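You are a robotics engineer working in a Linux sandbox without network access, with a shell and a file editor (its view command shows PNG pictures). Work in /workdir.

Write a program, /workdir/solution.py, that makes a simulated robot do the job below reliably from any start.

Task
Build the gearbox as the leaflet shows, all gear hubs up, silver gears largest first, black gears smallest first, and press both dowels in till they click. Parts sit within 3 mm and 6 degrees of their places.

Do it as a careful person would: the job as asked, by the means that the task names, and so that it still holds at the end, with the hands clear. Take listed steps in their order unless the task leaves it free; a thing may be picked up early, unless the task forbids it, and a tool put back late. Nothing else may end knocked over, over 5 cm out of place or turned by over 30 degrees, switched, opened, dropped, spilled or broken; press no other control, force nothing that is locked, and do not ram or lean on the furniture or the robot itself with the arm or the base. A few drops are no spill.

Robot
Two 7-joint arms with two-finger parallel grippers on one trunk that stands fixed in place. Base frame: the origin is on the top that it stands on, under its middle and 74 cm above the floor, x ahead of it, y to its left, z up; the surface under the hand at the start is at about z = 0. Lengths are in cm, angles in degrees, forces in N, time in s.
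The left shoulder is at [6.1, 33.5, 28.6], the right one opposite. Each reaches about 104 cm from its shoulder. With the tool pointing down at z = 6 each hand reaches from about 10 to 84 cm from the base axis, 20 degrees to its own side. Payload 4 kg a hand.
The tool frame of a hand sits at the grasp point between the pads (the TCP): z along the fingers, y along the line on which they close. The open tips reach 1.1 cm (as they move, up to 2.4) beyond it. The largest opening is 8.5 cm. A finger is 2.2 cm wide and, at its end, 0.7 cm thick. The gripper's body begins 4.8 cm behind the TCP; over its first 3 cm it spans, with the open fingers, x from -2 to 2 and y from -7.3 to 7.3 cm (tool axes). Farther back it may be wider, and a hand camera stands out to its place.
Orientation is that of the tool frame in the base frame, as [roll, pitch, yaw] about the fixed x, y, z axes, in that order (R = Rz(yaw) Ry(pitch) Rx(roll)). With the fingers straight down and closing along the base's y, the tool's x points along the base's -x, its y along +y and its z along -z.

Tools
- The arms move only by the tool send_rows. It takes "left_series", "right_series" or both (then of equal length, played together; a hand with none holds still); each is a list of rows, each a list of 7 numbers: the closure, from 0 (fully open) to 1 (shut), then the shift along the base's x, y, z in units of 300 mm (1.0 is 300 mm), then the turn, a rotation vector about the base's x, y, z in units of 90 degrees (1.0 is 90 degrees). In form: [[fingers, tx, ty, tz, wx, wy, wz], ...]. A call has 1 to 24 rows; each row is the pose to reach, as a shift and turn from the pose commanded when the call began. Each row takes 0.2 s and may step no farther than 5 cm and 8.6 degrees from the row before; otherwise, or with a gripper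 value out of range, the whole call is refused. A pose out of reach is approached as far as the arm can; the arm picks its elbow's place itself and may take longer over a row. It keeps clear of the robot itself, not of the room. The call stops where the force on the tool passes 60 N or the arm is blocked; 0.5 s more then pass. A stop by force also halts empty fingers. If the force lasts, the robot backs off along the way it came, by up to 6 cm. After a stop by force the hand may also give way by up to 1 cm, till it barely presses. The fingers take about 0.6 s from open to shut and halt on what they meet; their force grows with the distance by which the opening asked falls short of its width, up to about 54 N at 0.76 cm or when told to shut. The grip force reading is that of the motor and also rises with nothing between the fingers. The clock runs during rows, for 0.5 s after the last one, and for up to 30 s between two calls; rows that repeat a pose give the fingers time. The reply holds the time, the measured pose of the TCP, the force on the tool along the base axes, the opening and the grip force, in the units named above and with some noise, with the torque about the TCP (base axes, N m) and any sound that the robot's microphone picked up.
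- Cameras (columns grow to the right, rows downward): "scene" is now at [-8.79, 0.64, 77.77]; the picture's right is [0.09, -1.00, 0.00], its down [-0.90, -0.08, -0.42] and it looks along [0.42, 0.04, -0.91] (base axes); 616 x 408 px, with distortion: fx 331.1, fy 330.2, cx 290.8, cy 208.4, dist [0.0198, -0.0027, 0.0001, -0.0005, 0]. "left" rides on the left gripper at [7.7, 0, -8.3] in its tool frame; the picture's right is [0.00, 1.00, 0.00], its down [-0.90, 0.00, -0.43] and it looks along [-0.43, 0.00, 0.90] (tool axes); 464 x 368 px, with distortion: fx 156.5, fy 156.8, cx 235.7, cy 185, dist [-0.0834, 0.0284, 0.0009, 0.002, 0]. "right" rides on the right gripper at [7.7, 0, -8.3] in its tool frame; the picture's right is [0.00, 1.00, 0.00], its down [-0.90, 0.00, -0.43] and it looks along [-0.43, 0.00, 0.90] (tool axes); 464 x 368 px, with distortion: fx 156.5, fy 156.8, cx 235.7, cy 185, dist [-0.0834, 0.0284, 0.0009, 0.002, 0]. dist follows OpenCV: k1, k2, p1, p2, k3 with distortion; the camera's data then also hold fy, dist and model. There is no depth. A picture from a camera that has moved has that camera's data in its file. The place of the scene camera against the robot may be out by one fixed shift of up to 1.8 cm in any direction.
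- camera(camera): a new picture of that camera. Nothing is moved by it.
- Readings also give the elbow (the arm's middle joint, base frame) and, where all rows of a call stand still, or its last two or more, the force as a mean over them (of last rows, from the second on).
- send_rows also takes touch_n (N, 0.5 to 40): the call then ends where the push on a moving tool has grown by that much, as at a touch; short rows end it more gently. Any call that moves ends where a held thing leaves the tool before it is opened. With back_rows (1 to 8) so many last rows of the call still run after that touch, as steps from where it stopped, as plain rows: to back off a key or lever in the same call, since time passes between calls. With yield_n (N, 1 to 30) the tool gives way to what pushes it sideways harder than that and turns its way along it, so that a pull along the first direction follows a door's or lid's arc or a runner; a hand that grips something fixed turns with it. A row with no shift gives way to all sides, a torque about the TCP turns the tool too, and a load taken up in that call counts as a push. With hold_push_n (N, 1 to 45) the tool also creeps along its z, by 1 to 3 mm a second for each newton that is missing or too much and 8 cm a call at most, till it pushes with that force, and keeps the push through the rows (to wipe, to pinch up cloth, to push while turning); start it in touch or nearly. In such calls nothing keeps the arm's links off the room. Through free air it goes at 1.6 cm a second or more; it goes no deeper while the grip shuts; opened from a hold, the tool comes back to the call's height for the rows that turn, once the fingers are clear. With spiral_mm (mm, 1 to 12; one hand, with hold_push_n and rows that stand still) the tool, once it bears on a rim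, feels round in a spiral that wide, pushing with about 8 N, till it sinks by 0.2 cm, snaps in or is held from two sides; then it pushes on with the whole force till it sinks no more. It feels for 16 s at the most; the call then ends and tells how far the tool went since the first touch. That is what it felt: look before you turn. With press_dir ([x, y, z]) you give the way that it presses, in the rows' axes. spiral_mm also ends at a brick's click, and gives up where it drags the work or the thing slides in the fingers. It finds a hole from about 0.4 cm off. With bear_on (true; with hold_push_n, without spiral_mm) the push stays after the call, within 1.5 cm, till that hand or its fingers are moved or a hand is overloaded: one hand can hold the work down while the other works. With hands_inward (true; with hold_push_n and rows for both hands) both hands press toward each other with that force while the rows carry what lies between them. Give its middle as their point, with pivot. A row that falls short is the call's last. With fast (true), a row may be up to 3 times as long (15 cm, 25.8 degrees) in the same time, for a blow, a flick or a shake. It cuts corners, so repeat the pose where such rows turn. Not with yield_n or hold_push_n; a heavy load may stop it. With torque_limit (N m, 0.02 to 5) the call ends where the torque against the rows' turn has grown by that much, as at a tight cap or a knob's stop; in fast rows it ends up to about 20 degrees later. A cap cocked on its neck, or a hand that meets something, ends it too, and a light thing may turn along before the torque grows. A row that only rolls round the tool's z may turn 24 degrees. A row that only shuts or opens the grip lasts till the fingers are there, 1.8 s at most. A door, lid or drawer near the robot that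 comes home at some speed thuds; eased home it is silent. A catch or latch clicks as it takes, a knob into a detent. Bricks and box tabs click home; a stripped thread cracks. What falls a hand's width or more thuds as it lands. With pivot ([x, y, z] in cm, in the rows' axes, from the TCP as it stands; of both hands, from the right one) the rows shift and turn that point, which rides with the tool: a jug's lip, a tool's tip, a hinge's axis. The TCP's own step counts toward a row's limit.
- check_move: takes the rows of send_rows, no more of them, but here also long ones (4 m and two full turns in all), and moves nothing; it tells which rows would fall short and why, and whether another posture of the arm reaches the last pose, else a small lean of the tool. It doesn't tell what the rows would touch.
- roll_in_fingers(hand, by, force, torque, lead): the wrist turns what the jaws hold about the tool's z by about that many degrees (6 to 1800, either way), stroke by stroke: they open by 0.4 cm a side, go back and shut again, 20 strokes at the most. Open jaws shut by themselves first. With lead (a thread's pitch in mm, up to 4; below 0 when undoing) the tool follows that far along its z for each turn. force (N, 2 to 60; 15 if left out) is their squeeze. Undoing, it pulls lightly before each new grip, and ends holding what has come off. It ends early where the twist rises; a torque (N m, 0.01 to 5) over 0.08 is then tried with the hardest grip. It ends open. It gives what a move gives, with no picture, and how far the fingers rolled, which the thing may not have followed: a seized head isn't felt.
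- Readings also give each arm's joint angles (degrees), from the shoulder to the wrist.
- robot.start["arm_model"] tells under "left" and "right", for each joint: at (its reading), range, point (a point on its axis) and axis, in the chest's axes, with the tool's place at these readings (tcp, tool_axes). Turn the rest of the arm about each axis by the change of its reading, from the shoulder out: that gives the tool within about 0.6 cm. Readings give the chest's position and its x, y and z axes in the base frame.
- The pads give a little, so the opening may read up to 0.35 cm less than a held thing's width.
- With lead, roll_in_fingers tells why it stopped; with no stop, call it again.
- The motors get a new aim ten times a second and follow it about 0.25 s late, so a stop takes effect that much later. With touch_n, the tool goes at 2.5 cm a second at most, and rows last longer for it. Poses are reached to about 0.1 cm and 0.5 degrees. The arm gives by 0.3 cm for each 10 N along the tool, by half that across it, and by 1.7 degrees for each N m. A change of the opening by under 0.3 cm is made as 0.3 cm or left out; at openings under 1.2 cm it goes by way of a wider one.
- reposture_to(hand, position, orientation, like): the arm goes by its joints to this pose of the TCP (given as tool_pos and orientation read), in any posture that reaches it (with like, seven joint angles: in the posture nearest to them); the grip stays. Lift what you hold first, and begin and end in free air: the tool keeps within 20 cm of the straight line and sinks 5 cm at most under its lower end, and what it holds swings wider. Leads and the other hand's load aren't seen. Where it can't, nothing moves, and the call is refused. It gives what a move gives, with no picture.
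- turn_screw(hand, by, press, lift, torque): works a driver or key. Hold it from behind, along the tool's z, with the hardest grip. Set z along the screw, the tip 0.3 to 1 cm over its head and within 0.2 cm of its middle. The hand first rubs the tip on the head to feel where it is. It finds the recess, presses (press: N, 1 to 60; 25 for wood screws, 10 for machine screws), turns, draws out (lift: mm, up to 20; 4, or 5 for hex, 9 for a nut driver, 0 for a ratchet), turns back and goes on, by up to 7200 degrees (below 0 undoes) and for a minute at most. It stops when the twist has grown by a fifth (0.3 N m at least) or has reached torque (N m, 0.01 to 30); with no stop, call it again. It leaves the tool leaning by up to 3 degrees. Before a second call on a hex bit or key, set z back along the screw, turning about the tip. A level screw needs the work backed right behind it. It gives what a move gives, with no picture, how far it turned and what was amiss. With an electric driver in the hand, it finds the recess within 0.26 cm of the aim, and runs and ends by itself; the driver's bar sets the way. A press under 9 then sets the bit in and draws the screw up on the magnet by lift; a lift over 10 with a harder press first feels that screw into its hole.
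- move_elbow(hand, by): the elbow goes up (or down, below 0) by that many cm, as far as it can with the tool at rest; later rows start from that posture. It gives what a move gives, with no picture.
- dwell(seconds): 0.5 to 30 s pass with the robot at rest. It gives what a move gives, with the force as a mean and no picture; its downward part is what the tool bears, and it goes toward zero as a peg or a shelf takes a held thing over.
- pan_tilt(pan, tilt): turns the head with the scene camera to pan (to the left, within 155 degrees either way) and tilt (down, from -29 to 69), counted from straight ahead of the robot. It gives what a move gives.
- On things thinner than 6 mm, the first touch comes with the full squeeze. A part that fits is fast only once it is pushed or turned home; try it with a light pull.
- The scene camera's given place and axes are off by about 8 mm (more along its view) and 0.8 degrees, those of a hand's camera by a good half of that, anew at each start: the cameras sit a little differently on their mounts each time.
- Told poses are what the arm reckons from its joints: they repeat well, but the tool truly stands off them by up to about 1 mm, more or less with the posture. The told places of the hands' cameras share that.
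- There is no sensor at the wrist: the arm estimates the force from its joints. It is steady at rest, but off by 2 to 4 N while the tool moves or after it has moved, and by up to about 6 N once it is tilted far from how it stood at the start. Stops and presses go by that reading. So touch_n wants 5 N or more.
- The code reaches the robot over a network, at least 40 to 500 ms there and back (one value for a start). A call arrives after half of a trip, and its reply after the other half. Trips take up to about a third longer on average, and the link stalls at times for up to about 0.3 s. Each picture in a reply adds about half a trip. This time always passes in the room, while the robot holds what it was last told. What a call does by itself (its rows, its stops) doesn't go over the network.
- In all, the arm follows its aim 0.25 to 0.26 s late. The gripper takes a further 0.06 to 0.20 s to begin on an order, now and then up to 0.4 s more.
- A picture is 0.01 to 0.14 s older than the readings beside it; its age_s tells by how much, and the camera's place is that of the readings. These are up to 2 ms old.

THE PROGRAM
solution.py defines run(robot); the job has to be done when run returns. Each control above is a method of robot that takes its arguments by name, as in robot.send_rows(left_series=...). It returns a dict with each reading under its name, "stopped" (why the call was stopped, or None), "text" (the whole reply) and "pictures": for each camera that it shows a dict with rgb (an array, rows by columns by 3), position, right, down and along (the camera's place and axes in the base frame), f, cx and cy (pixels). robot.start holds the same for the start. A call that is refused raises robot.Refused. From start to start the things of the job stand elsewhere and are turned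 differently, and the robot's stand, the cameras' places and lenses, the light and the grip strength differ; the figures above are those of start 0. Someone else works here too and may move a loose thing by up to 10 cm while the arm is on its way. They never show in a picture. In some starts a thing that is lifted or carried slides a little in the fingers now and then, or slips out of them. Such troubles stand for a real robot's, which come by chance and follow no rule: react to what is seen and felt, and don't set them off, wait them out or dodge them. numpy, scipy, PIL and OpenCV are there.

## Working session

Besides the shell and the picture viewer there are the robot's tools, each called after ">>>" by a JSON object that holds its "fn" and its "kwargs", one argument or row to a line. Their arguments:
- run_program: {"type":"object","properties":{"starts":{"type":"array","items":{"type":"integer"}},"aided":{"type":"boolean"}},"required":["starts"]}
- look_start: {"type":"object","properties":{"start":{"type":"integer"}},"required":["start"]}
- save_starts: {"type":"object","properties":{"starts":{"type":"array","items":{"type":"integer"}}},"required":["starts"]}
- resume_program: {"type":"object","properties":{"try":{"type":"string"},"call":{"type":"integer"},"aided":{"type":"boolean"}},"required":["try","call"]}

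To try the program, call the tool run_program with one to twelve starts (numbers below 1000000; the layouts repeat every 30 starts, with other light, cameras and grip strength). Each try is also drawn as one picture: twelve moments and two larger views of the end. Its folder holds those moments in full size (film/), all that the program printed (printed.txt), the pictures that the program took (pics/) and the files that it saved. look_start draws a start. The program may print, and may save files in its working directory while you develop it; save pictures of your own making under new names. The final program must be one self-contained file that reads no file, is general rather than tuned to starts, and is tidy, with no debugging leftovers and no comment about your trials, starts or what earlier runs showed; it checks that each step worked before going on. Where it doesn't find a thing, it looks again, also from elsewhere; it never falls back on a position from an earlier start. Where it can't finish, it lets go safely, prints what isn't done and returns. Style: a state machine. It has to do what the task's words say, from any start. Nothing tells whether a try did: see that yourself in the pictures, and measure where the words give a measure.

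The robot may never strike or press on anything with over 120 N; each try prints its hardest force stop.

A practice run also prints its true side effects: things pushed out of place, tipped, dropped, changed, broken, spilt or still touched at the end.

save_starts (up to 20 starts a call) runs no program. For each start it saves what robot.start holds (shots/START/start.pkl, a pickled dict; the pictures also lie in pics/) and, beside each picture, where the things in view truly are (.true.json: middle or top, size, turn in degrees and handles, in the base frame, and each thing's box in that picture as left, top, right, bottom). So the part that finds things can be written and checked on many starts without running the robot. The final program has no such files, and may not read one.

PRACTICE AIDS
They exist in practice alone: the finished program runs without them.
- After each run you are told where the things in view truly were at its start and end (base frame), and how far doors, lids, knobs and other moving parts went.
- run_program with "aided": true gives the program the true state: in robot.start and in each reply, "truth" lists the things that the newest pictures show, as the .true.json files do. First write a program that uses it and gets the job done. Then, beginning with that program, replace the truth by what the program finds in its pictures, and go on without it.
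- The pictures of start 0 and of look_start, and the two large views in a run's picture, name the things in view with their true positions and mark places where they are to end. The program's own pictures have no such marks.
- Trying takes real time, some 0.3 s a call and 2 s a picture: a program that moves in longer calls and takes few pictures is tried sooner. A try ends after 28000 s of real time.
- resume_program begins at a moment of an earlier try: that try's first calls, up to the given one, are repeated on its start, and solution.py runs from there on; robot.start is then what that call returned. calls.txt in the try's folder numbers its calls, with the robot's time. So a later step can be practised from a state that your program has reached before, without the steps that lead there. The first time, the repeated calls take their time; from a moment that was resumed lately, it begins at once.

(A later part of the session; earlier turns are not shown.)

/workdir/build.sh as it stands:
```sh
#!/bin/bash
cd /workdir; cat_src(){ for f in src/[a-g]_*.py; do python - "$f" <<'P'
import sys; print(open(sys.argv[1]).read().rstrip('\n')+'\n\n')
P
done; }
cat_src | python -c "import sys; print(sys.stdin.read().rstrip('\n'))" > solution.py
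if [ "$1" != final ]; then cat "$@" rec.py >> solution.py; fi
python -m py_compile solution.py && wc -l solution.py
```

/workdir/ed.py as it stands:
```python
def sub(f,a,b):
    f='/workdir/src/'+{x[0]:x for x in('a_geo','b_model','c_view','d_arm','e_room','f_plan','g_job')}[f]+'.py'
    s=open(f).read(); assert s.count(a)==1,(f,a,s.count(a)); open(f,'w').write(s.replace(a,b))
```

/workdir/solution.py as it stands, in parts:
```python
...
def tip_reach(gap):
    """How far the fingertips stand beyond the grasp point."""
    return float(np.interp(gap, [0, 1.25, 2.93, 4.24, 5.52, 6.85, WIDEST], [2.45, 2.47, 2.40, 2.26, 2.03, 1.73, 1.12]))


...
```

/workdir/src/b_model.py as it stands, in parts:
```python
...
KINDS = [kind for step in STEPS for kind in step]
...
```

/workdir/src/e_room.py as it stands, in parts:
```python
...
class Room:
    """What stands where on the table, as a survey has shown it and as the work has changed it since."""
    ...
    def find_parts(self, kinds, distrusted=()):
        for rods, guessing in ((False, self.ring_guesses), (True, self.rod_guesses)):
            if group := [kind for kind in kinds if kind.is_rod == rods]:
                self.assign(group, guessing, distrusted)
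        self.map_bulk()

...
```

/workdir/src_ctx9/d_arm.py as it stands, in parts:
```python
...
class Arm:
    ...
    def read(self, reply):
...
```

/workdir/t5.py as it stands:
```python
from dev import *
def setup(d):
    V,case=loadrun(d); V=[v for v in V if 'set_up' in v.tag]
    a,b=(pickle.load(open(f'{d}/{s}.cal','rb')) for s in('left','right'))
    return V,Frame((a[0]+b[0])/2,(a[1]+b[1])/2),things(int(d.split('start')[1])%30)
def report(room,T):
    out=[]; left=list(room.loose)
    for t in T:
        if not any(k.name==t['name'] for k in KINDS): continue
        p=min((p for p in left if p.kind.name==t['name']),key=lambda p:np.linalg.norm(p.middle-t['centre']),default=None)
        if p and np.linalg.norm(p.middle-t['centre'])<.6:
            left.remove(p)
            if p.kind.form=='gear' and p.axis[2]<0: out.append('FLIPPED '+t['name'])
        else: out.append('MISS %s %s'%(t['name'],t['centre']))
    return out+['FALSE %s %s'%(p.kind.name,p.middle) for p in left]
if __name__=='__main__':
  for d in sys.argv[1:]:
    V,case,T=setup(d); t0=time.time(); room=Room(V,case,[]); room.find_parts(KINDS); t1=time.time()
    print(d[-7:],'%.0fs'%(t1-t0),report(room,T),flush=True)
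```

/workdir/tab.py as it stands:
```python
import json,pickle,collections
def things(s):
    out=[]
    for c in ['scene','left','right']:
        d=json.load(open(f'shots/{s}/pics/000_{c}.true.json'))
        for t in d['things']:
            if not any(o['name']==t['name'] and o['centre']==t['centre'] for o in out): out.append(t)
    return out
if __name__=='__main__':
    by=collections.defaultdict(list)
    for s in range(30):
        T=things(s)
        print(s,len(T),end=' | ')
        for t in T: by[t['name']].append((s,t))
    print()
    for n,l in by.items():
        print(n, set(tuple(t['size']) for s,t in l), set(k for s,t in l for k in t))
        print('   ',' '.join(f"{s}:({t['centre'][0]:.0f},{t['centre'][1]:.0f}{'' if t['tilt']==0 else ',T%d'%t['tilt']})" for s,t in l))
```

```bash
cd /workdir && cat src/f_plan.py
```

```text
# ---------------------------------------------------------------- planning

YAWS = range(0, 360, 15)
LEANS = (0, 12, -12, 24, -24, 34, -34)
ROLLS = (0, 10, -10, 20, -20, 30, -30)


@dataclass
class Grip:
    """A way for an arm to hold a part: the part in the tool's axes, its width, and the opening for coming at it."""
    arm: Arm
    held: Part
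    width: float
    opening: float
    sure: bool              # whether it is known well enough how the part sits in the fingers
    shallow: float = 0.0    # how much deeper the fingers should go if nothing is felt in their way

    @property
    def lean(self):
        """The lean of the hand at which the part stands upright."""
        return heading((-self.held.axis[2], -self.held.axis[0]))

    @property
    def endwise(self):
        return abs(self.held.axis[1]) > 0.5

    @property
    def resting_lean(self):
        """The lean of the hand at which the part could rest on the table, lying or on end."""
        rests = (0, 90, -90) if self.held.kind.is_rod else (180 * (abs(self.lean) > 100),)
        return 0 if self.endwise else min((wrap(self.lean - rest) for rest in rests), key=abs)

    @property
    def bites(self):
        """Whether the pads reach past enough of a rod's axis, or near enough to where a stray disc is widest."""
        if self.held.kind.is_rod:
            x, _, z = self.held.at(np.arange(0, self.held.kind.length, 0.1)[:, None]).T
            return ((np.abs(x) < 1.1) & (z < tip_reach(self.width))).sum() > 6
        x, y, z = self.held.skin().T
        return self.sure or y[(np.abs(x) < 0.85) & (z < tip_reach(self.width) - 0.25)].max(initial=0) > 0.44 * self.width

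    @property
    def hand(self):
        """Points on the hand with the fingers open and with them shut on the part."""
        return np.concatenate([hand_points(self.opening), hand_points(round(self.width, 1))])

    @property
    def laden(self):
        """Points on the shut hand and on the part in it."""
        return np.concatenate([hand_points(round(self.width, 1)), self.held.skin(0.7)])

    @property
    def part(self):
        return self.held.in_base(self.arm.pose)

    def pose(self, part, axes):
        """The hand's pose with these axes that brings what it holds to the given part's place."""
        return part.middle - axes @ self.held.middle, axes

    def hover(self, part, axes):
        """The pose from which the hand comes down on the part."""
        pose = self.pose(part, axes)
        return raised(pose, 1.6 + part.skin()[:, 2].max() - placed(self.hand, pose)[:, 2].min())


def pinches(part, cramped=False):
    """Where the fingertips can close on a part: the point, the width, the yaws, leans and rolls, and a cost."""
    kind, up = part.kind, part.axis * np.sign(part.axis[2] + 1e-6)
    yaws = YAWS if abs(part.axis[2]) > 0.97 else (heading(part.axis), heading(-part.axis))
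    leans, rolls = (LEANS + (40, -40, 46, -46), ROLLS) if cramped else (LEANS, (0,))
    if not kind.is_rod:
        yield part.at(0.5) - UP * (0.98 - 0.6 * up[2]), 2 * kind.radius, (yaws, leans, [0]), 0.0
        if kind.form == "gear" and part.axis[2] > 0.97:
            yield part.at(1.08), 2 * kind.discs[1][0], (yaws, [0], [0]), 4.0
    elif abs(part.axis[2]) > 0.7:
        top = part.middle + up * kind.length / 2
        yield top - up * (1.6 if kind.form == "shaft" else 0.9), 2 * kind.discs[-1][0], (yaws, leans, [0]), 0.0
    elif kind.form == "shaft":
        for share in (0.45, 0.6, 0.3)[:1 + 2 * cramped]:
            yield (part.at(max(kind.discs[1][1] + 1.45, share * kind.length)) - UP * 0.7, 2 * kind.discs[2][0],
                   (yaws, leans, rolls), abs(share - 0.45) * 10)
    else:
        yield part.at(0.05) - UP * 0.48, 2 * kind.radius, (yaws, leans if cramped else [0], rolls), 0.0
        yield part.middle - UP * 0.48, 2 * kind.radius, (yaws, leans, rolls), 0.0
        for aside, skew in lattice((0, 0.4, -0.4, 0.75, -0.75), (0, 12, -12, 24, -24)) if cramped else [(0, 0)]:
            across = rot_z(yaws[0] + 90 + skew)[:, 0]
            yield (part.middle - UP * 0.45 + aside * across, float(np.ptp(part.skin(0.2) @ np.cross(UP, across))),
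                   ([heading(across)], (0, 6, -6, 12, -12, 20, -20), [0]), 1.0 + 3 * abs(aside) + abs(skew) / 20)


def pinching(arm, part, point, width, axes, play, sidelong=0.0):
    """The grip that has the fingertips at the point, and comes at it with so much play."""
    held = part.in_tool((point - axes @ (sidelong, 0, tip_reach(width)), axes))
    return Grip(arm, held, width, round(width + play, 1), sure=not part.is_stray)


def grips(arm, part, heights, cramped):
    """Every way in which the arm can take the part where it is: the cost, the grip and the hand's axes."""
    on_end, by_feel = abs(part.axis[2]) > 0.7, cramped and part.kind.form == "dowel"
    ways, wedged = [part] + [part.flipped()] * part.kind.is_even, part.is_stray and not part.kind.is_rod
    play = (0.6 if cramped else 1.4 if part.kind.is_rod else 1.0) * (1.5 if wedged else 1)
    shifts, most_lift = ((0, 0.45, -0.45, 0.9, -0.9), 1.6) if wedged else ([0], 0.4)
    for way in [max(ways, key=lambda way: way.axis[2])] if on_end else ways:
        for point, width, angles, cost in pinches(way, cramped):
            for yaw, lean, roll, shift in lattice(*angles, shifts):
                axes = facing(yaw, lean, roll)
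                sidelong = np.interp(abs(lean), (0, 20, 34, 46), (0, 0.5, 0.5, 0.8)) * np.sign(lean) + shift
                tips = point + at_height(axes[:, 2], 0) * 0.48 * (roll != 0)
                grip = pinching(arm, way, tips, width, axes, play, 0.0 if part.kind.is_rod and on_end else sidelong)
                pose = grip.pose(way, axes)
                effort = arm.effort(pose, raised(pose, 6)) + arm.trespass(point)
                if effort == math.inf:
                    continue
                hand = placed(grip.hand, pose)
                lift = max(0.0, 0.11 - heights.headroom(hand))
                grip.shallow = max(lift - 0.18, 0.01) * by_feel
                grip.held = way.in_tool(raised(pose, grip.shallow or lift))
                if (grip.shallow or lift) < most_lift and grip.bites:
                    awkwardness = (abs(lean) + abs(roll)) / 15 + 4 * lift + 3 * abs(shift)
                    yield cost + effort + awkwardness + heights.tightness(hand + UP * lift), grip, axes


def rollings(arm, part, heights):
    """Ways to roll a lying rod into the open under the shut fingertips: the cost, the arm, its pose and its stroke."""
    along, shares = unit(at_height(part.axis, 0)), np.linspace(0, 1, 5)[:, None, None]
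    across, spine = np.cross(UP, along), part.at(np.linspace(0, part.kind.length, 7)[:, None])
    top = part.middle + UP * (part.kind.radius_at(part.kind.length / 2) + tip_reach(0))
    room = heights.room(part.middle[2] - 0.2)
    for by, x, y, yaw in lattice((0.5, -0.5, 0.9, -0.9), (0, 0.5, -0.5, 1, -1), (0, 0.45, -0.45), (90, -90)):
        gain = room[cells(spine + by * across)].min() - room[cells(spine)].min()
        if gain > 0.15 and abs(y + by) < 1:
            pose, stroke = (top + x * along + y * across, facing(heading(along) + yaw)), 2 * by * across
            cost = arm.effort(pose, raised(pose, 6)) + arm.trespass(top) + abs(x) - 3 * gain
            yield cost + 0.1 * heights.tightness(placed(hand_points(0), pose) + shares * stroke), arm, pose, stroke


def seating(grip, seat, heights):
    """The best way to bring the held part to its seat: the cost, the hand's axes, and how far short it has to stop.

    Stopping short costs dearly, since a gear that falls the rest of the way may jump off its shaft.
    """
    best, most = (math.inf, None, 0), {"gear": 2.0, "ring": 1.5, "bearing": 0.6}.get(seat.kind.form, 0.2)
    if grip.endwise or abs(grip.lean) > 45:
        return best
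    points = grip.hand
    off_axis = np.linalg.norm(np.cross(points - grip.held.foot, grip.held.axis), axis=1)
    points = points[(off_axis < 1) | (off_axis > seat.kind.radius * (not seat.kind.is_rod))]
    for yaw in YAWS:
        pose = grip.pose(seat, facing(yaw, grip.lean))
        effort = grip.arm.effort(pose, raised(pose, 16 - seat.foot[2]))
        if effort < math.inf:
            hand = placed(points, pose)
            short = max(0.0, 0.01 - heights.headroom(hand))
            cost = effort + 11 * short ** 2 + heights.tightness(hand + UP * short)
            if short < most and cost < best[0]:
                best = cost, pose[1], short
    return best


def pressing(arm, top, gap, heights):
    """The pose in which the fingertips, this far apart, bear on a point with the most room around the hand."""
    def cost(pose):
        turning = Rotation.from_matrix(pose[1] @ arm.axes.T).magnitude()
        return arm.effort(pose, raised(pose, 6)) + heights.tightness(placed(hand_points(gap), pose)) + 0.5 * turning

    return min(((top + UP * tip_reach(gap), facing(yaw)) for yaw in YAWS), key=cost)


def settings_down(grip, start, seat, spots, heights):
    """Poses that bring the held part to rest on one of the spots, first those from which it can best be taken again."""
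    def retaking(pose):
        return grip.arm.effort(pose) + grip.arm.trespass(pose[0]) + heights.tightness(placed(hand_points(2.6), pose))

    lean, laden, options = np.clip(grip.resting_lean, -46, 46), grip.laden, []
    bulk = np.r_[grip.hand, grip.held.skin(0.7)]
    for spot in spots:
        carrying = exposure(grip.arm.case, start, spot, seat.foot)
        for axes in (facing(yaw, lean) for yaw in YAWS):
            pose = spot - axes @ grip.held.middle, axes
            pose = raised(pose, -placed(laden, pose)[:, 2].min())
            axis = axes @ grip.held.axis
            cost = grip.arm.effort(pose, raised(pose, 8)) + carrying
            if cost < math.inf:
                lies = grip.held.kind.is_rod and abs(axis[2]) < 0.7
                ends = [axis] + [-axis] * grip.held.kind.is_even if lies else [-axes[:, 0], axes[:, 0]]
                cost += min(retaking((at_height(spot - 1.5 * end, 2.7), facing(heading(end)))) for end in ends)
                options.append((cost + heights.tightness(placed(bulk, raised(pose, 0.2))), pose))
    return [pose for cost, pose in sorted(options, key=cost_of) if cost < math.inf]


def can_hand_over(grip):
    """Whether the other hand can take the part from this grip and have it upright."""
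    kind = grip.held.kind
    if kind.is_rod:
        return bool(not grip.endwise and abs(grip.lean - 90) < 22 and grip.held.at(kind.length)[0] < -2.1)
    return kind.form == "gear" and abs(grip.lean) > 150


def meetings(grip, taker, seat, heights):
    """Places for a handover, the best first: the cost, the giver's pose, the taker's grip and its axes."""
    giver, kind, found = grip.arm, grip.held.kind, []
    upright = standing(kind, (0, 0, 0))
    point, width, *_ = list(pinches(upright))[-1]
    taking = pinching(taker, upright, point, width, facing(0), play=3.0 if kind.form == "shaft" else 2.0)
    tipped = 0 if kind.is_rod else 90
    lean = wrap(grip.lean - tipped)
    for x, y, z, aside in lattice(range(14, 43, 7), range(-24, 25, 8), (15, 19, 24), range(-60, 61, 15)):
        yaw = aside - 90 * giver.sign
        giving = np.array([x, y, z]) - facing(yaw, lean) @ grip.held.middle, facing(yaw, lean)
        cost = giver.effort(giving, backed(giving, 5))
        if cost < math.inf:
            part = grip.held.in_base(giving)
            cost += 0.15 * z + 3 * over_case(giver.case, part.middle, margin=4)
            cost += heights.tightness(placed(grip.hand, giving))
            cost += exposure(giver.case, giver.position, part.middle, seat.foot)
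            for axes in (facing(yaw + by, tipped) for by in ((-90, 90) if kind.is_rod else (180,))):
                pose = taking.pose(part, axes)
                total = cost + taker.effort(pose, backed(pose, 5)) + heights.tightness(placed(taking.hand, pose))
                found += [(total, giving, taking, axes)] * bool(total < math.inf)
    return sorted(found, key=cost_of)


def over_case(case, points, margin=0.5):
    local = case.to_local(points)[..., :2]
    return ((local > np.min(PLATE, 0) - margin) & (local < np.max(PLATE, 0) + margin)).all(-1)


def exposure(case, *stops):
    """A cost for carrying a part straight from stop to stop: a little for the length, more for that over the case."""
    legs = zip(stops, stops[1:])
    return sum(apart(a, b) * (0.02 + 0.24 * over_case(case, np.linspace(a, b, 20)).mean()) for a, b in legs)


def route(arm, start, goal, points, heights, loaded=False):
    """The best clear way between two poses, as its cost and its poses; a load is kept low, and beside the case."""
    best, ends = (math.inf, None), (start[0][2], goal[0][2])
    tipping, usual = abs(start[1][2, 2] - goal[1][2, 2]) > 0.4, min(ends) if loaded else min(max(ends), 20)
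    for bulge, haste in lattice((0, 6, -6, 12, -12), (0, 0.3, -0.3) if tipping else (0,)):
        level_way = arm.arc(raised(start, -ends[0]), raised(goal, -ends[1]), bulge, haste, fineness=3)
        swept = np.array([placed(points, pose) for pose in level_way])
        track = np.array([position for position, _ in level_way])
        length = np.linalg.norm(np.diff(track, axis=0), axis=1) @ (1 + 8 * loaded * over_case(arm.case, track[1:]))
        for level, lowest, caution in ((3, usual, 0.0), (1, usual, 3.0), (1, min(ends), 6.0)):
            z = max(0.8 - heights.headroom(swept, level), lowest)
            way = [raised(pose, z) for pose in level_way[::3]]
            climb = sum(max(z - end, 0) for end in ends)
            cost = caution + 0.15 * climb + 0.03 * length + arm.effort(*way[1:], goal)
            if cost < best[0]:
                best = cost, way[:1] + way + way[-1:] + [goal]
    return best
```

```bash
cd /workdir && cat src/g_job.py
```

```text
# ---------------------------------------------------------------- the job

# Stations of the left hand as x, y, z, yaw and lean; the right hand's are their mirror images.
PARK = (30, 58, 32, 215, 0)
CASE_LOOKS = [(24, 2, 30, 180, 0), (30, 12, 32, 180, 0), (20, -8, 32, 160, 0)]
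TOUR = [(11, 8, 22, 100, 20), (26, 2, 22, 180, 0), (44, 12, 22, 180, 0), (48, 40, 22, 115, 0), (22, 33, 22, 180, 25),
        (30, 52, 22, 215, 0), (10, 58, 22, 260, 25)]
MOST_TRIES = 10
# The costs of a match with close pictures under which a part may well be there, and no other place need be seen.
LIKELY, CERTAIN = -0.25, -0.35
# How deep a part has gone in once it has found its way, and once it stays there by itself.
BITES = {"shaft": (0.4, 1.5), "gear": (0.4, 0.8), "ring": (0.4, 0.8), "bearing": (0.25, 0.35), "dowel": (0.05, 0.25)}
# The push that tight parts get when they seem to be home.
FIRM = {"bearing": 40, "dowel": 48}

State = Enum("State", "SET_UP SURVEY SEARCH CHOOSE ROLL PICK HAND_OVER SET_ASIDE INSERT PRESS RECOVER FINISH END")


class Job:
    """The state machine: each state is a method that returns the next state."""

    def __init__(self, robot):
        self.robot = robot
        self.arms = [Arm(robot, "left"), Arm(robot, "right")]
        self.arms[0].other, self.arms[1].other = self.arms[::-1]
        self.room = None
        self.first_views = []
        self.last_seen = []     # the loose parts as they were before the latest survey
        self.fitted = []
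        self.kind = None        # the part in work,
        self.grip = None        # how it is or will be held,
        self.axes = None        # and the hand's axes for taking it
        self.roll_plan = None
        self.tries = Counter()
        self.slides = Counter()
        self.searches = Counter()   # how often each part has been sought in vain
        self.presses = 0            # how often the part in work has been pressed without being found home
        self.bad_grips = []
        self.bad_meetings = []
        self.distrusted = []    # parts that were not where a survey had them

    def run(self):
        state = State.SET_UP
        while state is not State.END:
            try:
                state = getattr(self, state.name.lower())()
            except (Mishap, self.robot.Refused) as trouble:
                print(f"{state.name} {self.kind.name if self.kind else ''}: {trouble}")
                self.tries[self.kind] += 1
                state = State.END if state is State.FINISH else State.RECOVER
        undone = [f"{kind.name} ({kind.place})" for kind in KINDS if kind not in self.fitted]
        print("Not fitted: " + ", ".join(undone) if undone else "The gearbox is built.")

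    # ---- moving about

    def obstacles(self, other_hand, avoiding=np.zeros((0, 3))):
        return self.room.heights(also=np.r_[avoiding, placed(hand_points(WIDEST), other_hand)])

    def travel(self, arm, goal, avoiding=np.zeros((0, 3))):
        """Moves the hand, with what it holds, to a pose by a clear way; at need by way of its parking place."""
        points = self.grip.laden if arm.loaded else hand_points(round(arm.gap, 1))
        heights = self.obstacles(arm.other.pose, avoiding)
        for stops in ([arm.aim, goal], [arm.aim, arm.station(*PARK), goal]):
            legs = [route(arm, *ends, points, heights, arm.loaded)[1] for ends in zip(stops, stops[1:])]
            if all(legs):
                arm.raise_elbow()
                return arm.settle(sum(legs, []))
        raise Mishap(f"no clear way for the {arm.side} arm")

    def park(self, arm):
        if np.linalg.norm(arm.position - arm.station(*PARK)[0]) > 1:
            self.travel(arm, arm.station(*PARK))

    def look_from(self, arm, pose):
        arm.follow(arm.arc(arm.aim, pose), hold=3)
        return arm.look()

    def tour(self, arm, case):
        """Pictures from above all that stands on the arm's side of the table; the arm ends parked."""
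        arm.rise_to(22)
        arm.grip(0)
        arm.raise_elbow()
        poses = [arm.station(*station) for station in TOUR]
        poses[3:3] = [(case.to_base((x - MOUNT[0], 5 + 21 * arm.sign, 22)), facing(180)) for x in (-5, 9)]
        askew = rot_z((0, 35, -35)[self.searches[self.kind] % 3])
        poses = [(at, askew @ axes if arm.strain((at, askew @ axes)) < 0.9 else axes) for at, axes in poses]
        poses[1:1] = [(case.to_base((x - MOUNT[0], 2 + 5 * arm.sign, 20)), facing(180)) for x in (-4, 5)]
        views = [self.look_from(arm, pose) for pose in poses]
        arm.follow(arm.arc(arm.aim, arm.station(*PARK)))
        return views

    # ---- finding things

    def set_up(self):
        """Finds the case, and from its marks how each hand's camera truly sits."""
        for arm in self.arms:
            arm.shift(UP * (36 - arm.position[2]))
            arm.reposture(arm.station(*PARK))
        views = []
        for arm in self.arms:
            arm.grip(0)
            for station in CASE_LOOKS:
                high = [self.look_from(arm, arm.station(*station))]
                score, case = find_case(high[0])
                if score > 0.08:
                    break
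            else:
                raise Mishap("the case is not in sight")
            close = []
            for z, yaw in ((22, 180), (13, 195), (12, 90), (13, 20), (22, 90)):
                axes = facing(yaw * arm.sign)
                view = self.look_from(arm, (case.to_base((0, 3, z)) - 4 * axes[:, 0], axes))
                (high if z > 20 else close).append(view)
            around = self.tour(arm, case)
            case, correction, _ = calibrate(high, case, np.zeros(6))
            for _ in range(2):
                case, correction, miss = calibrate(high + close + around, case, correction)
            if miss > 0.5:
                raise Mishap(f"the {arm.side} camera's pictures of the case do not agree")
            arm.case, arm.correction = case, correction
            views += high + close + around
        self.first_views = views
        self.map_room(views)
        return State.SEARCH

    def survey(self):
        arms = sorted(self.arms, key=lambda arm: -np.linalg.norm(arm.position - arm.station(*PARK)[0]))
        self.park(arms[1])
        self.map_room([view for arm in arms for view in self.tour(arm, arm.case)])
        return State.SEARCH

    def map_room(self, views):
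        left, right = (arm.case for arm in self.arms)
        self.last_seen = self.room.loose if self.room else []
        self.room = Room(views, Frame((left.origin + right.origin) / 2, (left.yaw + right.yaw) / 2), self.fitted)
        self.room.find_parts([kind for kind in KINDS if kind not in self.fitted], self.distrusted)

    def search(self):
        """Goes to look closely at stray shafts, at a part that has given trouble, and wherever a missing one may be."""
        for part in [part for part in self.room.loose
                     if part.kind == self.kind or part.is_lying_shaft or part.kind.length > 8 and part.is_flat]:
            self.room.loose.remove(part)
            part, cost = self.examine(part)
            if cost < LIKELY:
                self.room.add(part)
        for kind in self.missing():
            if kind in self.due() or not self.searches[kind]:
                self.seek(kind)
        return State.CHOOSE

    def seek(self, kind):
        """Adds the likeliest candidate for a missing part to the room; failed grips count against a place."""
        candidates = []
        for guess in self.guesses(kind):
            part, cost = self.examine(guess)
            doubt = 0.05 * len(self.failures_at(part))
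            if cost < (LIKELY if kind in self.due() else LIKELY - 2 * doubt):
                candidates.append((cost + doubt, part))
                if cost + doubt < CERTAIN:
                    break
        if candidates:
            self.room.add(min(candidates, key=cost_of)[1])
        else:
            self.searches[kind] += 1

    def missing(self):
        return [kind for kind in KINDS if kind not in self.fitted and not self.room.part(kind)]

    def guesses(self, kind):
        """Where a missing part may be."""
        for part in self.last_seen:
            unclaimed = all(np.linalg.norm(part.middle - other.middle) > 0.8 for other in self.room.loose)
            if part.kind.name == kind.name and unclaimed:
                yield replace(part, kind=kind)
        yield from Salvage(self.room, self.first_views).suspects(kind)
        yield from self.room.suspects(kind)

    def examine(self, guess):
        """A part as close pictures show it, and how badly it matches them."""
        scene = Salvage(self.room, self.first_views) if self.room.in_case(guess) else self.room
        return scene.examine(guess, self.look_around(guess))

    def look_around(self, part):
        """Close pictures of a part from up to three sides."""
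        heights, others = self.room.heights(also=part.skin()), self.room.heights()
        options = {arm: [] for arm in self.arms}
        for arm in self.arms:
            for yaw in YAWS:
                pose = part.middle + UP * (3 + part.kind.radius + part.kind.length / 2), facing(yaw)
                pose = raised(pose, max(0.0, 1 - heights.headroom(placed(hand_points(0), pose), level=2)))
                eye = placed(MOUNT, pose)
                cost = arm.effort(pose) + 0.2 * pose[0][2] + 5 * others.hides(part.middle, eye)
                options[arm] += [(cost + arm.trespass(pose[0]), yaw, pose)] * bool(cost < math.inf)
        arm = min(self.arms, key=lambda arm: sum(sorted([cost for cost, *_ in options[arm]] + [20] * 12)[:12]))
        chosen = {}
        for _, yaw, pose in sorted(options[arm], key=cost_of):
            if len(chosen) < 3 and all(abs(wrap(yaw - other)) > 70 for other in chosen):
                chosen[yaw] = pose
        self.park(arm.other)
        arm.grip(0)
        views = []
        for pose in sorted(chosen.values(), key=lambda pose: arm.polar(pose)[3]):
            with suppress(Mishap):
                self.travel(arm, pose, avoiding=part.skin())
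                views.append(arm.look())
        return views

    # ---- the states of one part

    def due(self):
        """What is left of the leaflet's first unfinished step."""
        return next((left for step in STEPS if (left := [kind for kind in step if kind not in self.fitted])), [])

    def after(self, grip, heights):
        """What has to follow once the part is held so, and the cost of that."""
        options = [(25 + 3 * self.tries[grip.held.kind] + 0.1 * max(abs(grip.resting_lean) - 40, 0), State.SET_ASIDE)]
        if grip.held.kind in self.due() and grip.sure:
            options.append((seating(grip, self.room.seat(grip.held.kind), heights)[0], State.INSERT))
            options += [(6.0, State.HAND_OVER)] * can_hand_over(grip)
        return min(options, key=cost_of)

    def failures_at(self, part):
        """The grips that have failed on such a part at about this place."""
        return [(arm, axes) for arm, tried, axes in self.bad_grips if part.is_like(tried, within=1.5)]

    def best_grip(self, part, cramped):
        """The grip and the hand's axes for taking a part at the least cost, counting what follows; or None."""
        heights, later, options = self.room.heights(without=[part.kind]), {}, []
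        for cost, grip, axes in (option for arm in self.arms for option in grips(arm, part, heights, cramped)):
            key = grip.arm, grip.endwise or round(grip.lean / 4), grip.width, can_hand_over(grip)
            if key not in later:
                later[key] = self.after(grip, heights)[0]
            failures = sum(arm is grip.arm and axes[:, 1] @ bad[:, 1] > 0.9 for arm, bad in self.failures_at(part))
            options.append((cost + later[key] + 5 * failures, grip, axes))
        heights = self.room.heights()
        for _, grip, axes in sorted(options, key=cost_of):
            if route(grip.arm, grip.arm.station(*PARK), grip.hover(part, axes), hand_points(grip.opening), heights)[1]:
                return grip, axes

    def best_roll(self, part):
        """The arm, pose and stroke for rolling a lying rod, or None."""
        heights = self.room.heights(without=[part.kind])
        rolls = part.kind.is_rod and abs(part.axis[2]) < 0.5
        ways = [way for arm in self.arms if rolls for way in rollings(arm, part, heights)]
        cost, *plan = min(ways, key=cost_of, default=[math.inf])
        return plan if cost < math.inf else None

    def plan_for(self, part):
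        """Plans how to take a part, or how to get it free first; gives the state that does so, or None."""
        plan = self.best_grip(part, cramped=False) or not self.failures_at(part) and self.best_grip(part, cramped=True)
        self.roll_plan = None if plan else self.best_roll(part)
        if self.roll_plan:
            return State.ROLL
        if plan := plan or self.best_grip(part, cramped=True):
            self.grip, self.axes = plan
            return State.PICK

    def choose(self):
        """Takes up a part that is due, or first whatever lies on it; at need the hand goes nearer to bulky things."""
        due = sorted(self.due(), key=lambda kind: kind != self.kind)
        if not due:
            return State.FINISH
        self.room.pair_off(due)
        parts = [self.room.uppermost(part) for part in map(self.room.part, due) if part]
        for _ in range(4):
            for part in parts:
                if state := self.plan_for(part):
                    self.kind = part.kind
                    return state
            self.room.pare_bulk()
        self.kind = due[0]
        self.tries[self.kind] += 1.5
        raise Mishap("no finger room at it" if self.room.part(self.kind) else "it is not in sight")

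    def roll(self):
        """Rolls a rod that the fingers cannot get around into the open."""
        (arm, pose, stroke), part = self.roll_plan, self.room.part(self.kind)
        self.tries[self.kind] += 0.5
        self.park(arm.other)
        arm.grip(0)
        self.travel(arm, raised(pose, 1.5))
        if not arm.feel_down(pose[0][2] - 0.6, touch=6) or abs(arm.position[2] - pose[0][2]) > 0.45:
            self.bad_grips.append((arm, part, pose[1]))
            raise Mishap("the fingertips do not bear on it")
        shares = np.linspace(-0.3, 1, 14).clip(0)
        arm.follow([(arm.aim[0] + share * stroke, pose[1]) for share in shares], hold_push_n=6)
        arm.aim = arm.position, pose[1]
        arm.rise_to(pose[0][2] + 1)
        self.room.loose[self.room.loose.index(part)] = part.moved(stroke / 2)
        return State.SURVEY

    def pick(self):
        grip, arm, part = self.grip, self.grip.arm, self.room.part(self.kind)
        self.bad_grips.append((arm, part, self.axes))
        self.park(arm.other)
        arm.grip(grip.opening)
        self.travel(arm, grip.hover(part, self.axes))
        seen = self.room.confirm(part, arm.look())
        if seen is None:
            self.distrusted.append(part)
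            raise Mishap("it is not where it was seen")
        if self.kind.form == "gear" and grip.sure and self.hub_is_up(seen) != (seen.axis[2] > 0):
            self.room.loose[self.room.loose.index(part)] = seen.flipped()
            self.bad_grips.pop()
            self.tries[self.kind] += 0.5
            return State.CHOOSE
        axes = rot_z(wrap(heading(seen.axis) - heading(part.axis)) * (abs(part.axis[2]) < 0.97)) @ self.axes
        arm.go(raised(grip.hover(seen, axes), -0.5))
        goal = grip.pose(seen, axes)[0]
        if arm.feel(goal - UP * grip.shallow, touch=8) and arm.position[2] > goal[2] + 0.15 * bool(grip.shallow):
            raise Mishap("the fingers met something on the way down")
        if grip.shallow:
            grip.held = seen.in_tool((at_height(goal, arm.position[2]), axes))
        self.take_hold(grip)
        self.bad_grips.pop()
        self.room.loose.remove(part)
        return self.after(grip, self.room.heights())[1]

    def hub_is_up(self, gear):
        """Whether fingertips that straddle the middle of a gear on the table come down past a hub."""
        arm, gap, hover = self.grip.arm, 2.7, self.grip.arm.aim
        lowest = np.array([-1.1 * np.sign(round(self.axes[2, 0], 1)), 0, tip_reach(gap)])
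        over = at_height(gear.middle, 2.4) - self.axes @ lowest, self.axes
        arm.grip(gap)
        arm.go(over)
        touched = arm.feel_down(over[0][2] - 2, touch=7)
        height = placed(lowest, arm.pose)[2]
        arm.follow([over, hover])
        arm.grip(self.grip.opening)
        if not touched or not 0.7 < height < 1.9:
            raise Mishap(f"its top is felt at {height:.2f} cm")
        return height < 1.3

    def take_hold(self, grip):
        """Shuts the fingers and checks by their opening that they have the part."""
        grip.arm.grip(0)
        gap = grip.arm.gap
        if abs(gap + 0.08 - grip.width) > 0.33 + 0.3 * grip.endwise + 0.12 * grip.width * (not grip.sure):
            grip.arm.grip(max(grip.opening, gap + 1))
            raise Mishap(f"the fingers closed to {gap:.2f} cm, not to {grip.width:.2f}")
        grip.arm.loaded = True

    def has_slid(self):
        """Whether the part sits elsewhere in the fingers than where it was taken; pictures may say so twice at most."""
        arm = self.grip.arm
        seen = self.slides[self.kind] < 2 and out_of_place(self.grip.part, arm.look())
        self.slides[self.kind] += seen
        return seen or arm.gap < self.grip.width - 0.5

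    def has_ways(self, giving, taking, pose):
        """Whether both hands can come to a handover at these poses, and go on from there."""
        giver, taker, offered = self.grip.arm, taking.arm, self.grip.held.in_base(giving).skin()
        return (route(giver, backed(giving, 6), giver.station(*PARK), hand_points(round(self.grip.opening + 0.8, 1)),
                      self.obstacles(raised(pose, 0.5)))[1]
                and route(taker, taker.aim, backed(pose, 10), hand_points(taking.opening),
                          self.obstacles(giving, offered))[1]
                and route(giver, giver.aim, giving, self.grip.laden, self.obstacles(taker.pose), loaded=True)[1]
                and self.resting_pose(taking, pose))

    def resting_pose(self, grip, start):
        """The best pose for putting the held part down that can be reached from the start, or None."""
        heights = self.obstacles(grip.arm.other.station(*PARK))
        seat, spots = self.room.seat(self.kind), self.room.free_spots(grip.arm)
        for pose in settings_down(grip, start[0], seat, spots, heights)[:40]:
            if route(grip.arm, start, raised(pose, 2), grip.laden, heights, loaded=True)[1]:
                return pose

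    def hand_over(self):
        """Stands a lying rod on end, or turns a gear over, by passing it to the other hand."""
        giver, taker, heights = self.grip.arm, self.grip.arm.other, self.room.heights()
        untried = [meeting for meeting in meetings(self.grip, taker, self.room.seat(self.kind), heights)
                   if all(apart(meeting[1][0], failed) > 6 for failed in self.bad_meetings)]
        for _, giving, taking, axes in untried[:300]:
            if self.has_ways(giving, taking, taking.pose(self.grip.held.in_base(giving), axes)):
                break
        else:
            return State.SET_ASIDE
        taker.grip(taking.opening)
        self.bad_meetings.append(giving[0])
        self.travel(giver, giving)
        if self.has_slid():
            return State.SET_ASIDE
        part = self.grip.part
        pose = taking.pose(part.moved(taker.case.to_base(giver.case.to_local(part.middle)) - part.middle), axes)
        self.travel(taker, backed(pose, 10), avoiding=part.skin())
        try:
            giver.go(giver.aim)
            taker.go(backed(pose, 2.5))
            if taker.feel(pose[0], touch=8):
                raise Mishap("the hands met")
            self.take_hold(taking)
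        except Mishap:
            taker.go(backed(pose, 10))
            self.park(taker)
            raise
        self.bad_meetings.pop()
        giver.grip(self.grip.opening + 0.8)
        self.grip = taking
        giver.go(backed(giving, 6.5))
        self.park(giver)
        return State.SET_ASIDE

    def set_aside(self):
        """Brings the part down on a free place. An upright shaft is gauged there; all else is let go and taken anew."""
        grip, arm, kind = self.grip, self.grip.arm, self.kind
        self.tries[kind] += 0.5
        self.park(arm.other)
        pose = self.resting_pose(grip, arm.aim)
        if pose is None:
            raise Mishap("there is no place to put it down")
        self.travel(arm, raised(pose, 2))
        touched = arm.feel_down(pose[0][2] - 1.5, touch=8)
        if touched and kind.form == "shaft" and grip.part.axis[2] > 0.9:
            grip.held, grip.sure = gauge(grip.part, arm.look()).in_tool(arm.pose), True
            if self.tries[kind] < MOST_TRIES and self.after(grip, self.room.heights())[1] is State.INSERT:
                return State.INSERT
            yaw = heading(-arm.axes[:, 0])
            arm.go(grip.pose(standing(kind, grip.part.foot), facing(yaw, grip.lean)), hold=3)
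        self.room.loose.append(at_rest(grip.part))
        arm.grip(grip.opening)
        arm.rise_to(grip.hover(grip.part, arm.axes)[0][2])
        return State.CHOOSE if self.tries[kind] < MOST_TRIES else State.FINISH

    def gate(self, above, heights):
        """The pose beside the case from which the held part is best brought in over its seat."""
        arm, laden, options = self.grip.arm, self.grip.laden, []
        for side in (-11.5, 11.5):
            beside = above[0] + rot_z(arm.case.yaw)[:, 0] * (side - PLACES[self.kind.place][0]), above[1]
            cost, way = route(arm, beside, above, laden, heights, loaded=True)
            if way:
                options.append((cost + route(arm, arm.aim, way[0], laden, heights, loaded=True)[0], way[0]))
        return min(options, key=cost_of, default=(0, above))[1]

    def insert(self):
        """Lowers the part onto its shaft or into its bore, and lets go once it has taken."""
        grip, arm, kind = self.grip, self.grip.arm, self.kind
        seat, heights = self.room.seat(kind, arm.case), self.room.heights()
        _, axes, short = seating(grip, seat, heights)
        seated = grip.pose(seat, axes)
        entering, home = raised(seated, kind.entry - kind.seated), seated[0][2] + (short or -0.5)
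        self.travel(arm, self.gate(raised(entering, 1.4), heights))
        if self.has_slid():
            return State.SET_ASIDE
        self.travel(arm, raised(entering, 1.4))

        def depth():
            return entering[0][2] - arm.position[2]

        bite, hold = BITES[kind.form]
        try:
            touched = arm.feel_down(home, touch=8)
            if -0.3 < depth() < bite:
                arm.feel_round()
            if depth() > bite and arm.position[2] > seated[0][2] + short + 0.2:
                touched = arm.feel_down(home, touch=22)
        except Dropped:
            return State.PRESS
        there = touched and abs(arm.position[2] - seated[0][2]) < 0.25
        if not there and (depth() < hold or kind.form == "shaft"):
            reached = depth()
            arm.rise_to(entering[0][2] + 1.4)
            raise Mishap(f"it goes in by {reached:.2f} cm only")
        if not there or kind.form in ("bearing", "dowel"):
            return State.PRESS
        arm.grip(grip.opening)
        arm.rise_to(entering[0][2] + 3)
        self.fitted.append(kind)
        return State.CHOOSE

    def press(self):
        """Lets go, pushes the part home with the fingertips, and feels that it is there."""
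        arm, kind = self.grip.arm, self.kind
        self.presses += 1
        gap = 0.0 if kind.is_rod else 1.6
        around = self.room.heights(without=[shaft for shaft in STEPS[0] if shaft.place == kind.place])
        home = pressing(arm, self.room.seat(kind, arm.case).at(kind.length), gap, around)
        rise = kind.entry - kind.seated
        arm.grip(self.grip.opening)
        arm.rise_to(max(home[0][2] + rise + 1.6, arm.position[2] + 2))
        arm.grip(gap)
        self.travel(arm, raised(home, rise + 1.5))

        def proud():
            return arm.position[2] - home[0][2]

        clicked = False
        if arm.feel_down(home[0][2] - 0.5, touch=8) and proud() < rise - 0.1:
            while not clicked and proud() > -0.4 and arm.force[2] < (FIRM.get(kind.form, -9) if proud() < 0.2 else 50):
                arm.shift(at_height(0.012 * arm.force, -0.35 if arm.force[2] < 20 else -0.18), hold=2)
                clicked = kind.form == "dowel" and "snap" in arm.text
        standing_out = proud()
        arm.rise_to(home[0][2] + rise + 1.5)
        if standing_out > 0.3 and self.presses < 3:
            raise Mishap(f"it is felt {standing_out:.2f} cm above its place")
        self.presses = 0
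        if abs(standing_out) > 0.3:
            raise Dropped("it is not on its seat")
        self.fitted.append(kind)
        return State.CHOOSE

    # ---- trouble and the end

    def recover(self):
        if 0 < self.presses < 4:
            return State.PRESS
        self.presses = 0
        if any(arm.loaded for arm in self.arms):
            return State.SET_ASIDE if self.tries[self.kind] < MOST_TRIES + 2 else State.FINISH
        if self.grip and self.grip.arm.gap < self.grip.opening - 0.3:
            self.grip.arm.grip(self.grip.opening)
        if self.tries[self.kind] >= MOST_TRIES:
            return State.FINISH
        return State.SURVEY if self.room else State.SET_UP

    def finish(self):
        for arm in self.arms if self.room else []:
            with suppress(Mishap):
                if arm.loaded:
                    arm.feel_down(0, touch=8)
                    arm.grip(self.grip.opening)
                self.park(arm)
        return State.END


def run(robot):
    Job(robot).run()
```

```bash
cd /workdir && cat dev.py | head -60; head -c 1500 runs/049_start229/printed.txt; echo; head -c 1200 runs/047_start206/printed.txt; diff <(grep -n "" src_ctx9/e_room.py | cut -d: -f2-) src/e_room.py | grep -n "mat_showing"
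```

```text
import glob,pickle,time,sys,os
exec(''.join(open(f).read() for f in sorted(glob.glob('/workdir/src/[a-g]_*.py'))))
np.set_printoptions(precision=2,suppress=True,linewidth=200)
from tab import things
def loadv(f):
    r=pickle.load(open(f,'rb')); h=list(r['pictures'])[0]; S=r['state']
    pose=np.array(S[h+'_tool_pos']),Rotation.from_euler('xyz',S[h+'_orientation'],degrees=True).as_matrix(); v=View(r['pictures'][h],pose,S[h+'_finger_gap'],np.zeros(6)); v.side=h; v.tag=r.get('tag'); v.truth=r.get('truth'); v.file=f; v.state=S
    v.pose=np.array(S[h+'_tool_pos']),Rotation.from_euler('xyz',S[h+'_orientation'],degrees=True).as_matrix()
    return v
def gam(im,g=.7): return np.ascontiguousarray((255*np.clip(im,0,1)**g).astype(np.uint8)[...,::-1])
def loadrun(d):
    V=[loadv(f) for f in sorted(glob.glob(d+'/p*.pkl'))]
    for v in V:
        o,y,c=pickle.load(open(f'{d}/{v.side}.cal','rb')); v.correct(c)
    return V,Frame(o,y)
def alltruth(V):
    T=[]
    for v in V:
        for t in v.truth or []:
            if not any(o['name']==t['name'] and apart(o['centre'],t['centre'])<.3 for o in T) and any(k.name==t['name'] for k in KINDS): T.append(t)
    return T
def crop(v,parts,c=None,size=56,z=3,draw=True):
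    u=v.project(parts[0].middle if c is None else c); im=cv2.resize(cv2.getRectSubPix(gam(v.colour),(size,size),tuple(map(float,u))),None,fx=z,fy=z,interpolation=cv2.INTER_CUBIC)
    for p,col in zip(parts,((0,0,255),(255,255,0),(0,255,255))):
        if not draw: break
        e,ie=p.pattern(v.position); e=e[ie]; e=e[~v.behind_hand(e).any(1)]
        for q in ((v.project(e[:,::2])-u+(size-1)/2+.5)*z-.5).reshape(-1,2): cv2.circle(im,tuple(np.round(q).astype(int).tolist()),1,col,-1)
    return im
def sheet(ims,n,f='v/a.png'):
    ims=list(ims)+[ims[0]*0]*(-len(ims)%n); cv2.imwrite(f,np.vstack([np.hstack(ims[i:i+n]) for i in range(0,len(ims),n)]))
def recal(d):
    V,case=loadrun(d)
    for side in('left','right'):
        W=[v for v in V if v.side==side and 'set_up' in v.tag]; o,y,c=pickle.load(open(f'{d}/{side}.cal','rb')); fr=Frame(o,y)
        for v in W: v.correct(c)
        for _ in range(2): fr,c,miss=calibrate(W,fr,c)
        pickle.dump((fr.origin,fr.yaw,c),open(f'{d}/{side}.cal','wb')); print(d[-7:],side,fr.origin[:2],'%.2f'%fr.yaw,c,'miss %.2f'%miss)
INSERT short kick spindle: it goes in by 2.38 cm only
INSERT black mainshaft: it slipped out of the fingers
CHOOSE black mainshaft: it is not in sight
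ROLL black mainshaft: the fingertips do not bear on it
CHOOSE black mainshaft: it is not in sight
Not fitted: black mainshaft (main), kick pinion (kick), largest silver gear (lay), kick ratchet (kick), small black gear (main), large silver gear (lay), medium black gear (main), medium silver gear (lay), large black gear (main), small silver gear (lay), sealed bearing (main), sealed bearing (lay), hollow dowel (near boss), hollow dowel (far boss)
time 1360.8 calls 466 pics 161 cpu 4386 MB 962

PICK kick pinion: its top is felt at 0.86 cm
PICK large silver gear: it is not where it was seen
The gearbox is built.
time 1365.0 calls 633 pics 118 cpu 228
29:< def mat_showing(part, views):
33:> def mat_showing(part, views, around=np.zeros((1, 3))):
54:<         flaws = 0.22 * off_colour(part, views[:3]) + 0.4 * mat_showing(part, views) + 0.6 * floor.sunk(part)
57:>         bare = mat_showing(part, views)
59:>             score += 0.2 * mat_showing(part, views, around=circle(1.7, 0, 8)) ** 2
```

```bash
cd /workdir && python - <<'P'
import glob,os
best={}
for d in sorted(glob.glob('runs/*_start*')):
    if os.path.exists(d+'/left.cal') and os.path.exists(d+'/right.cal') and len(glob.glob(d+'/p*.pkl'))>30:
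        best[int(d.split('start')[1])%30]=d
print(len(best)); open('setAll','w').write(' '.join(best[k] for k in sorted(best)))
print(open('setAll').read())
P
cat > t6.py <<'P'
from t5 import *
import dev
for d in sys.argv[1:]:
    try: V,case,T=setup(d)
    except Exception as e: print(d,'ERR',e); continue
    out=[]
    orig=dev.mat_showing
    for bonus in (1,0):
        dev.mat_showing=orig if bonus else (lambda part,views,around=None: 0.0 if around is not None else orig(part,views))
        room=Room(V,case,[]); room.find_parts(KINDS); out.append(report(room,T))
        if not out[0]: break
    dev.mat_showing=orig
    print(d[5:],int(d.split('start')[1])%30,out[0],'SAME' if len(out)>1 and out[0]==out[1] else out[1:],flush=True)
P
A=$(cat setAll); set -- $A; n=$#; h=$((n/2)); (python t6.py ${@:1:$h} > a.out 2>&1 &) ; timeout 560 python t6.py ${@:$((h+1))} > b.out 2>&1; sleep 5; cat a.out b.out
```

```text
23
runs/023_start60 runs/026_start61 runs/026_start63 runs/047_start214 runs/032_start126 runs/039_start187 runs/028_start98 runs/048_start220 runs/048_start221 runs/048_start222 runs/048_start223 runs/048_start224 runs/048_start225 runs/049_start226 runs/049_start227 runs/049_start228 runs/049_start229 runs/039_start170 runs/034_start143 runs/047_start205 runs/047_start206 runs/047_start208 runs/047_start209
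023_start60 0 [] []
026_start61 1 [] []
026_start63 3 [] []
047_start214 4 [] []
032_start126 6 ['MISS hollow dowel [28.9, -11.9, 1.7]'] SAME
039_start187 7 ['MISS short kick spindle [28.5, -21.0, 4.6]'] SAME
028_start98 8 [] []
048_start220 10 [] []
048_start221 11 [] []
048_start222 12 [] []
048_start223 13 [] []
048_start224 14 [] []
048_start225 15 ['MISS hollow dowel [24.0, -28.0, 1.6]'] SAME
049_start226 16 [] []
049_start227 17 [] []
049_start228 18 [] []
049_start229 19 ['MISS short kick spindle [60.6, -30.7, 3.8]'] SAME
039_start170 20 [] []
034_start143 23 ['MISS hollow dowel [29.8, -6.2, 1.4]'] SAME
047_start205 25 ['MISS hollow dowel [12.6, -20.5, 1.6]'] SAME
047_start206 26 ['MISS short kick spindle [37.8, -9.8, 4.6]'] SAME
047_start208 28 ['MISS hollow dowel [33.0, -22.2, 1.4]'] SAME
047_start209 29 ['MISS hollow dowel [34.8, -11.9, 1.4]'] SAME
```

```bash
cd /workdir && python - <<'P'
from ed import sub
sub('f','''        return self.sure or y[(np.abs(x) < 0.85) & (z < tip_reach(self.width) - 0.25)].max(initial=0) > 0.44 * self.width
''','''        between_pads = (np.abs(x) < 0.85) & (z < tip_reach(self.width) - 0.25)
        return self.sure or y[between_pads].max(initial=0) > 0.44 * self.width
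''')
P
awk 'length>120 {print FILENAME": "FNR}' src/*.py; rm -rf src_ctx10; cp -r src src_ctx10; ./build.sh final; grep -n "open(\|pickle\|truth" solution.py; python -m pyflakes solution.py 2>&1 | head; pkill -f t6.py; free -m; df -h /workdir | tail -1
```

```text
2096 solution.py
python3.13: No module named pyflakes
               total        used        free      shared  buff/cache   available
Mem:            3984         371        3132          13         725        3613
Swap:              0           0           0
/dev/vda        252G  9.1G   73G  12% /
```

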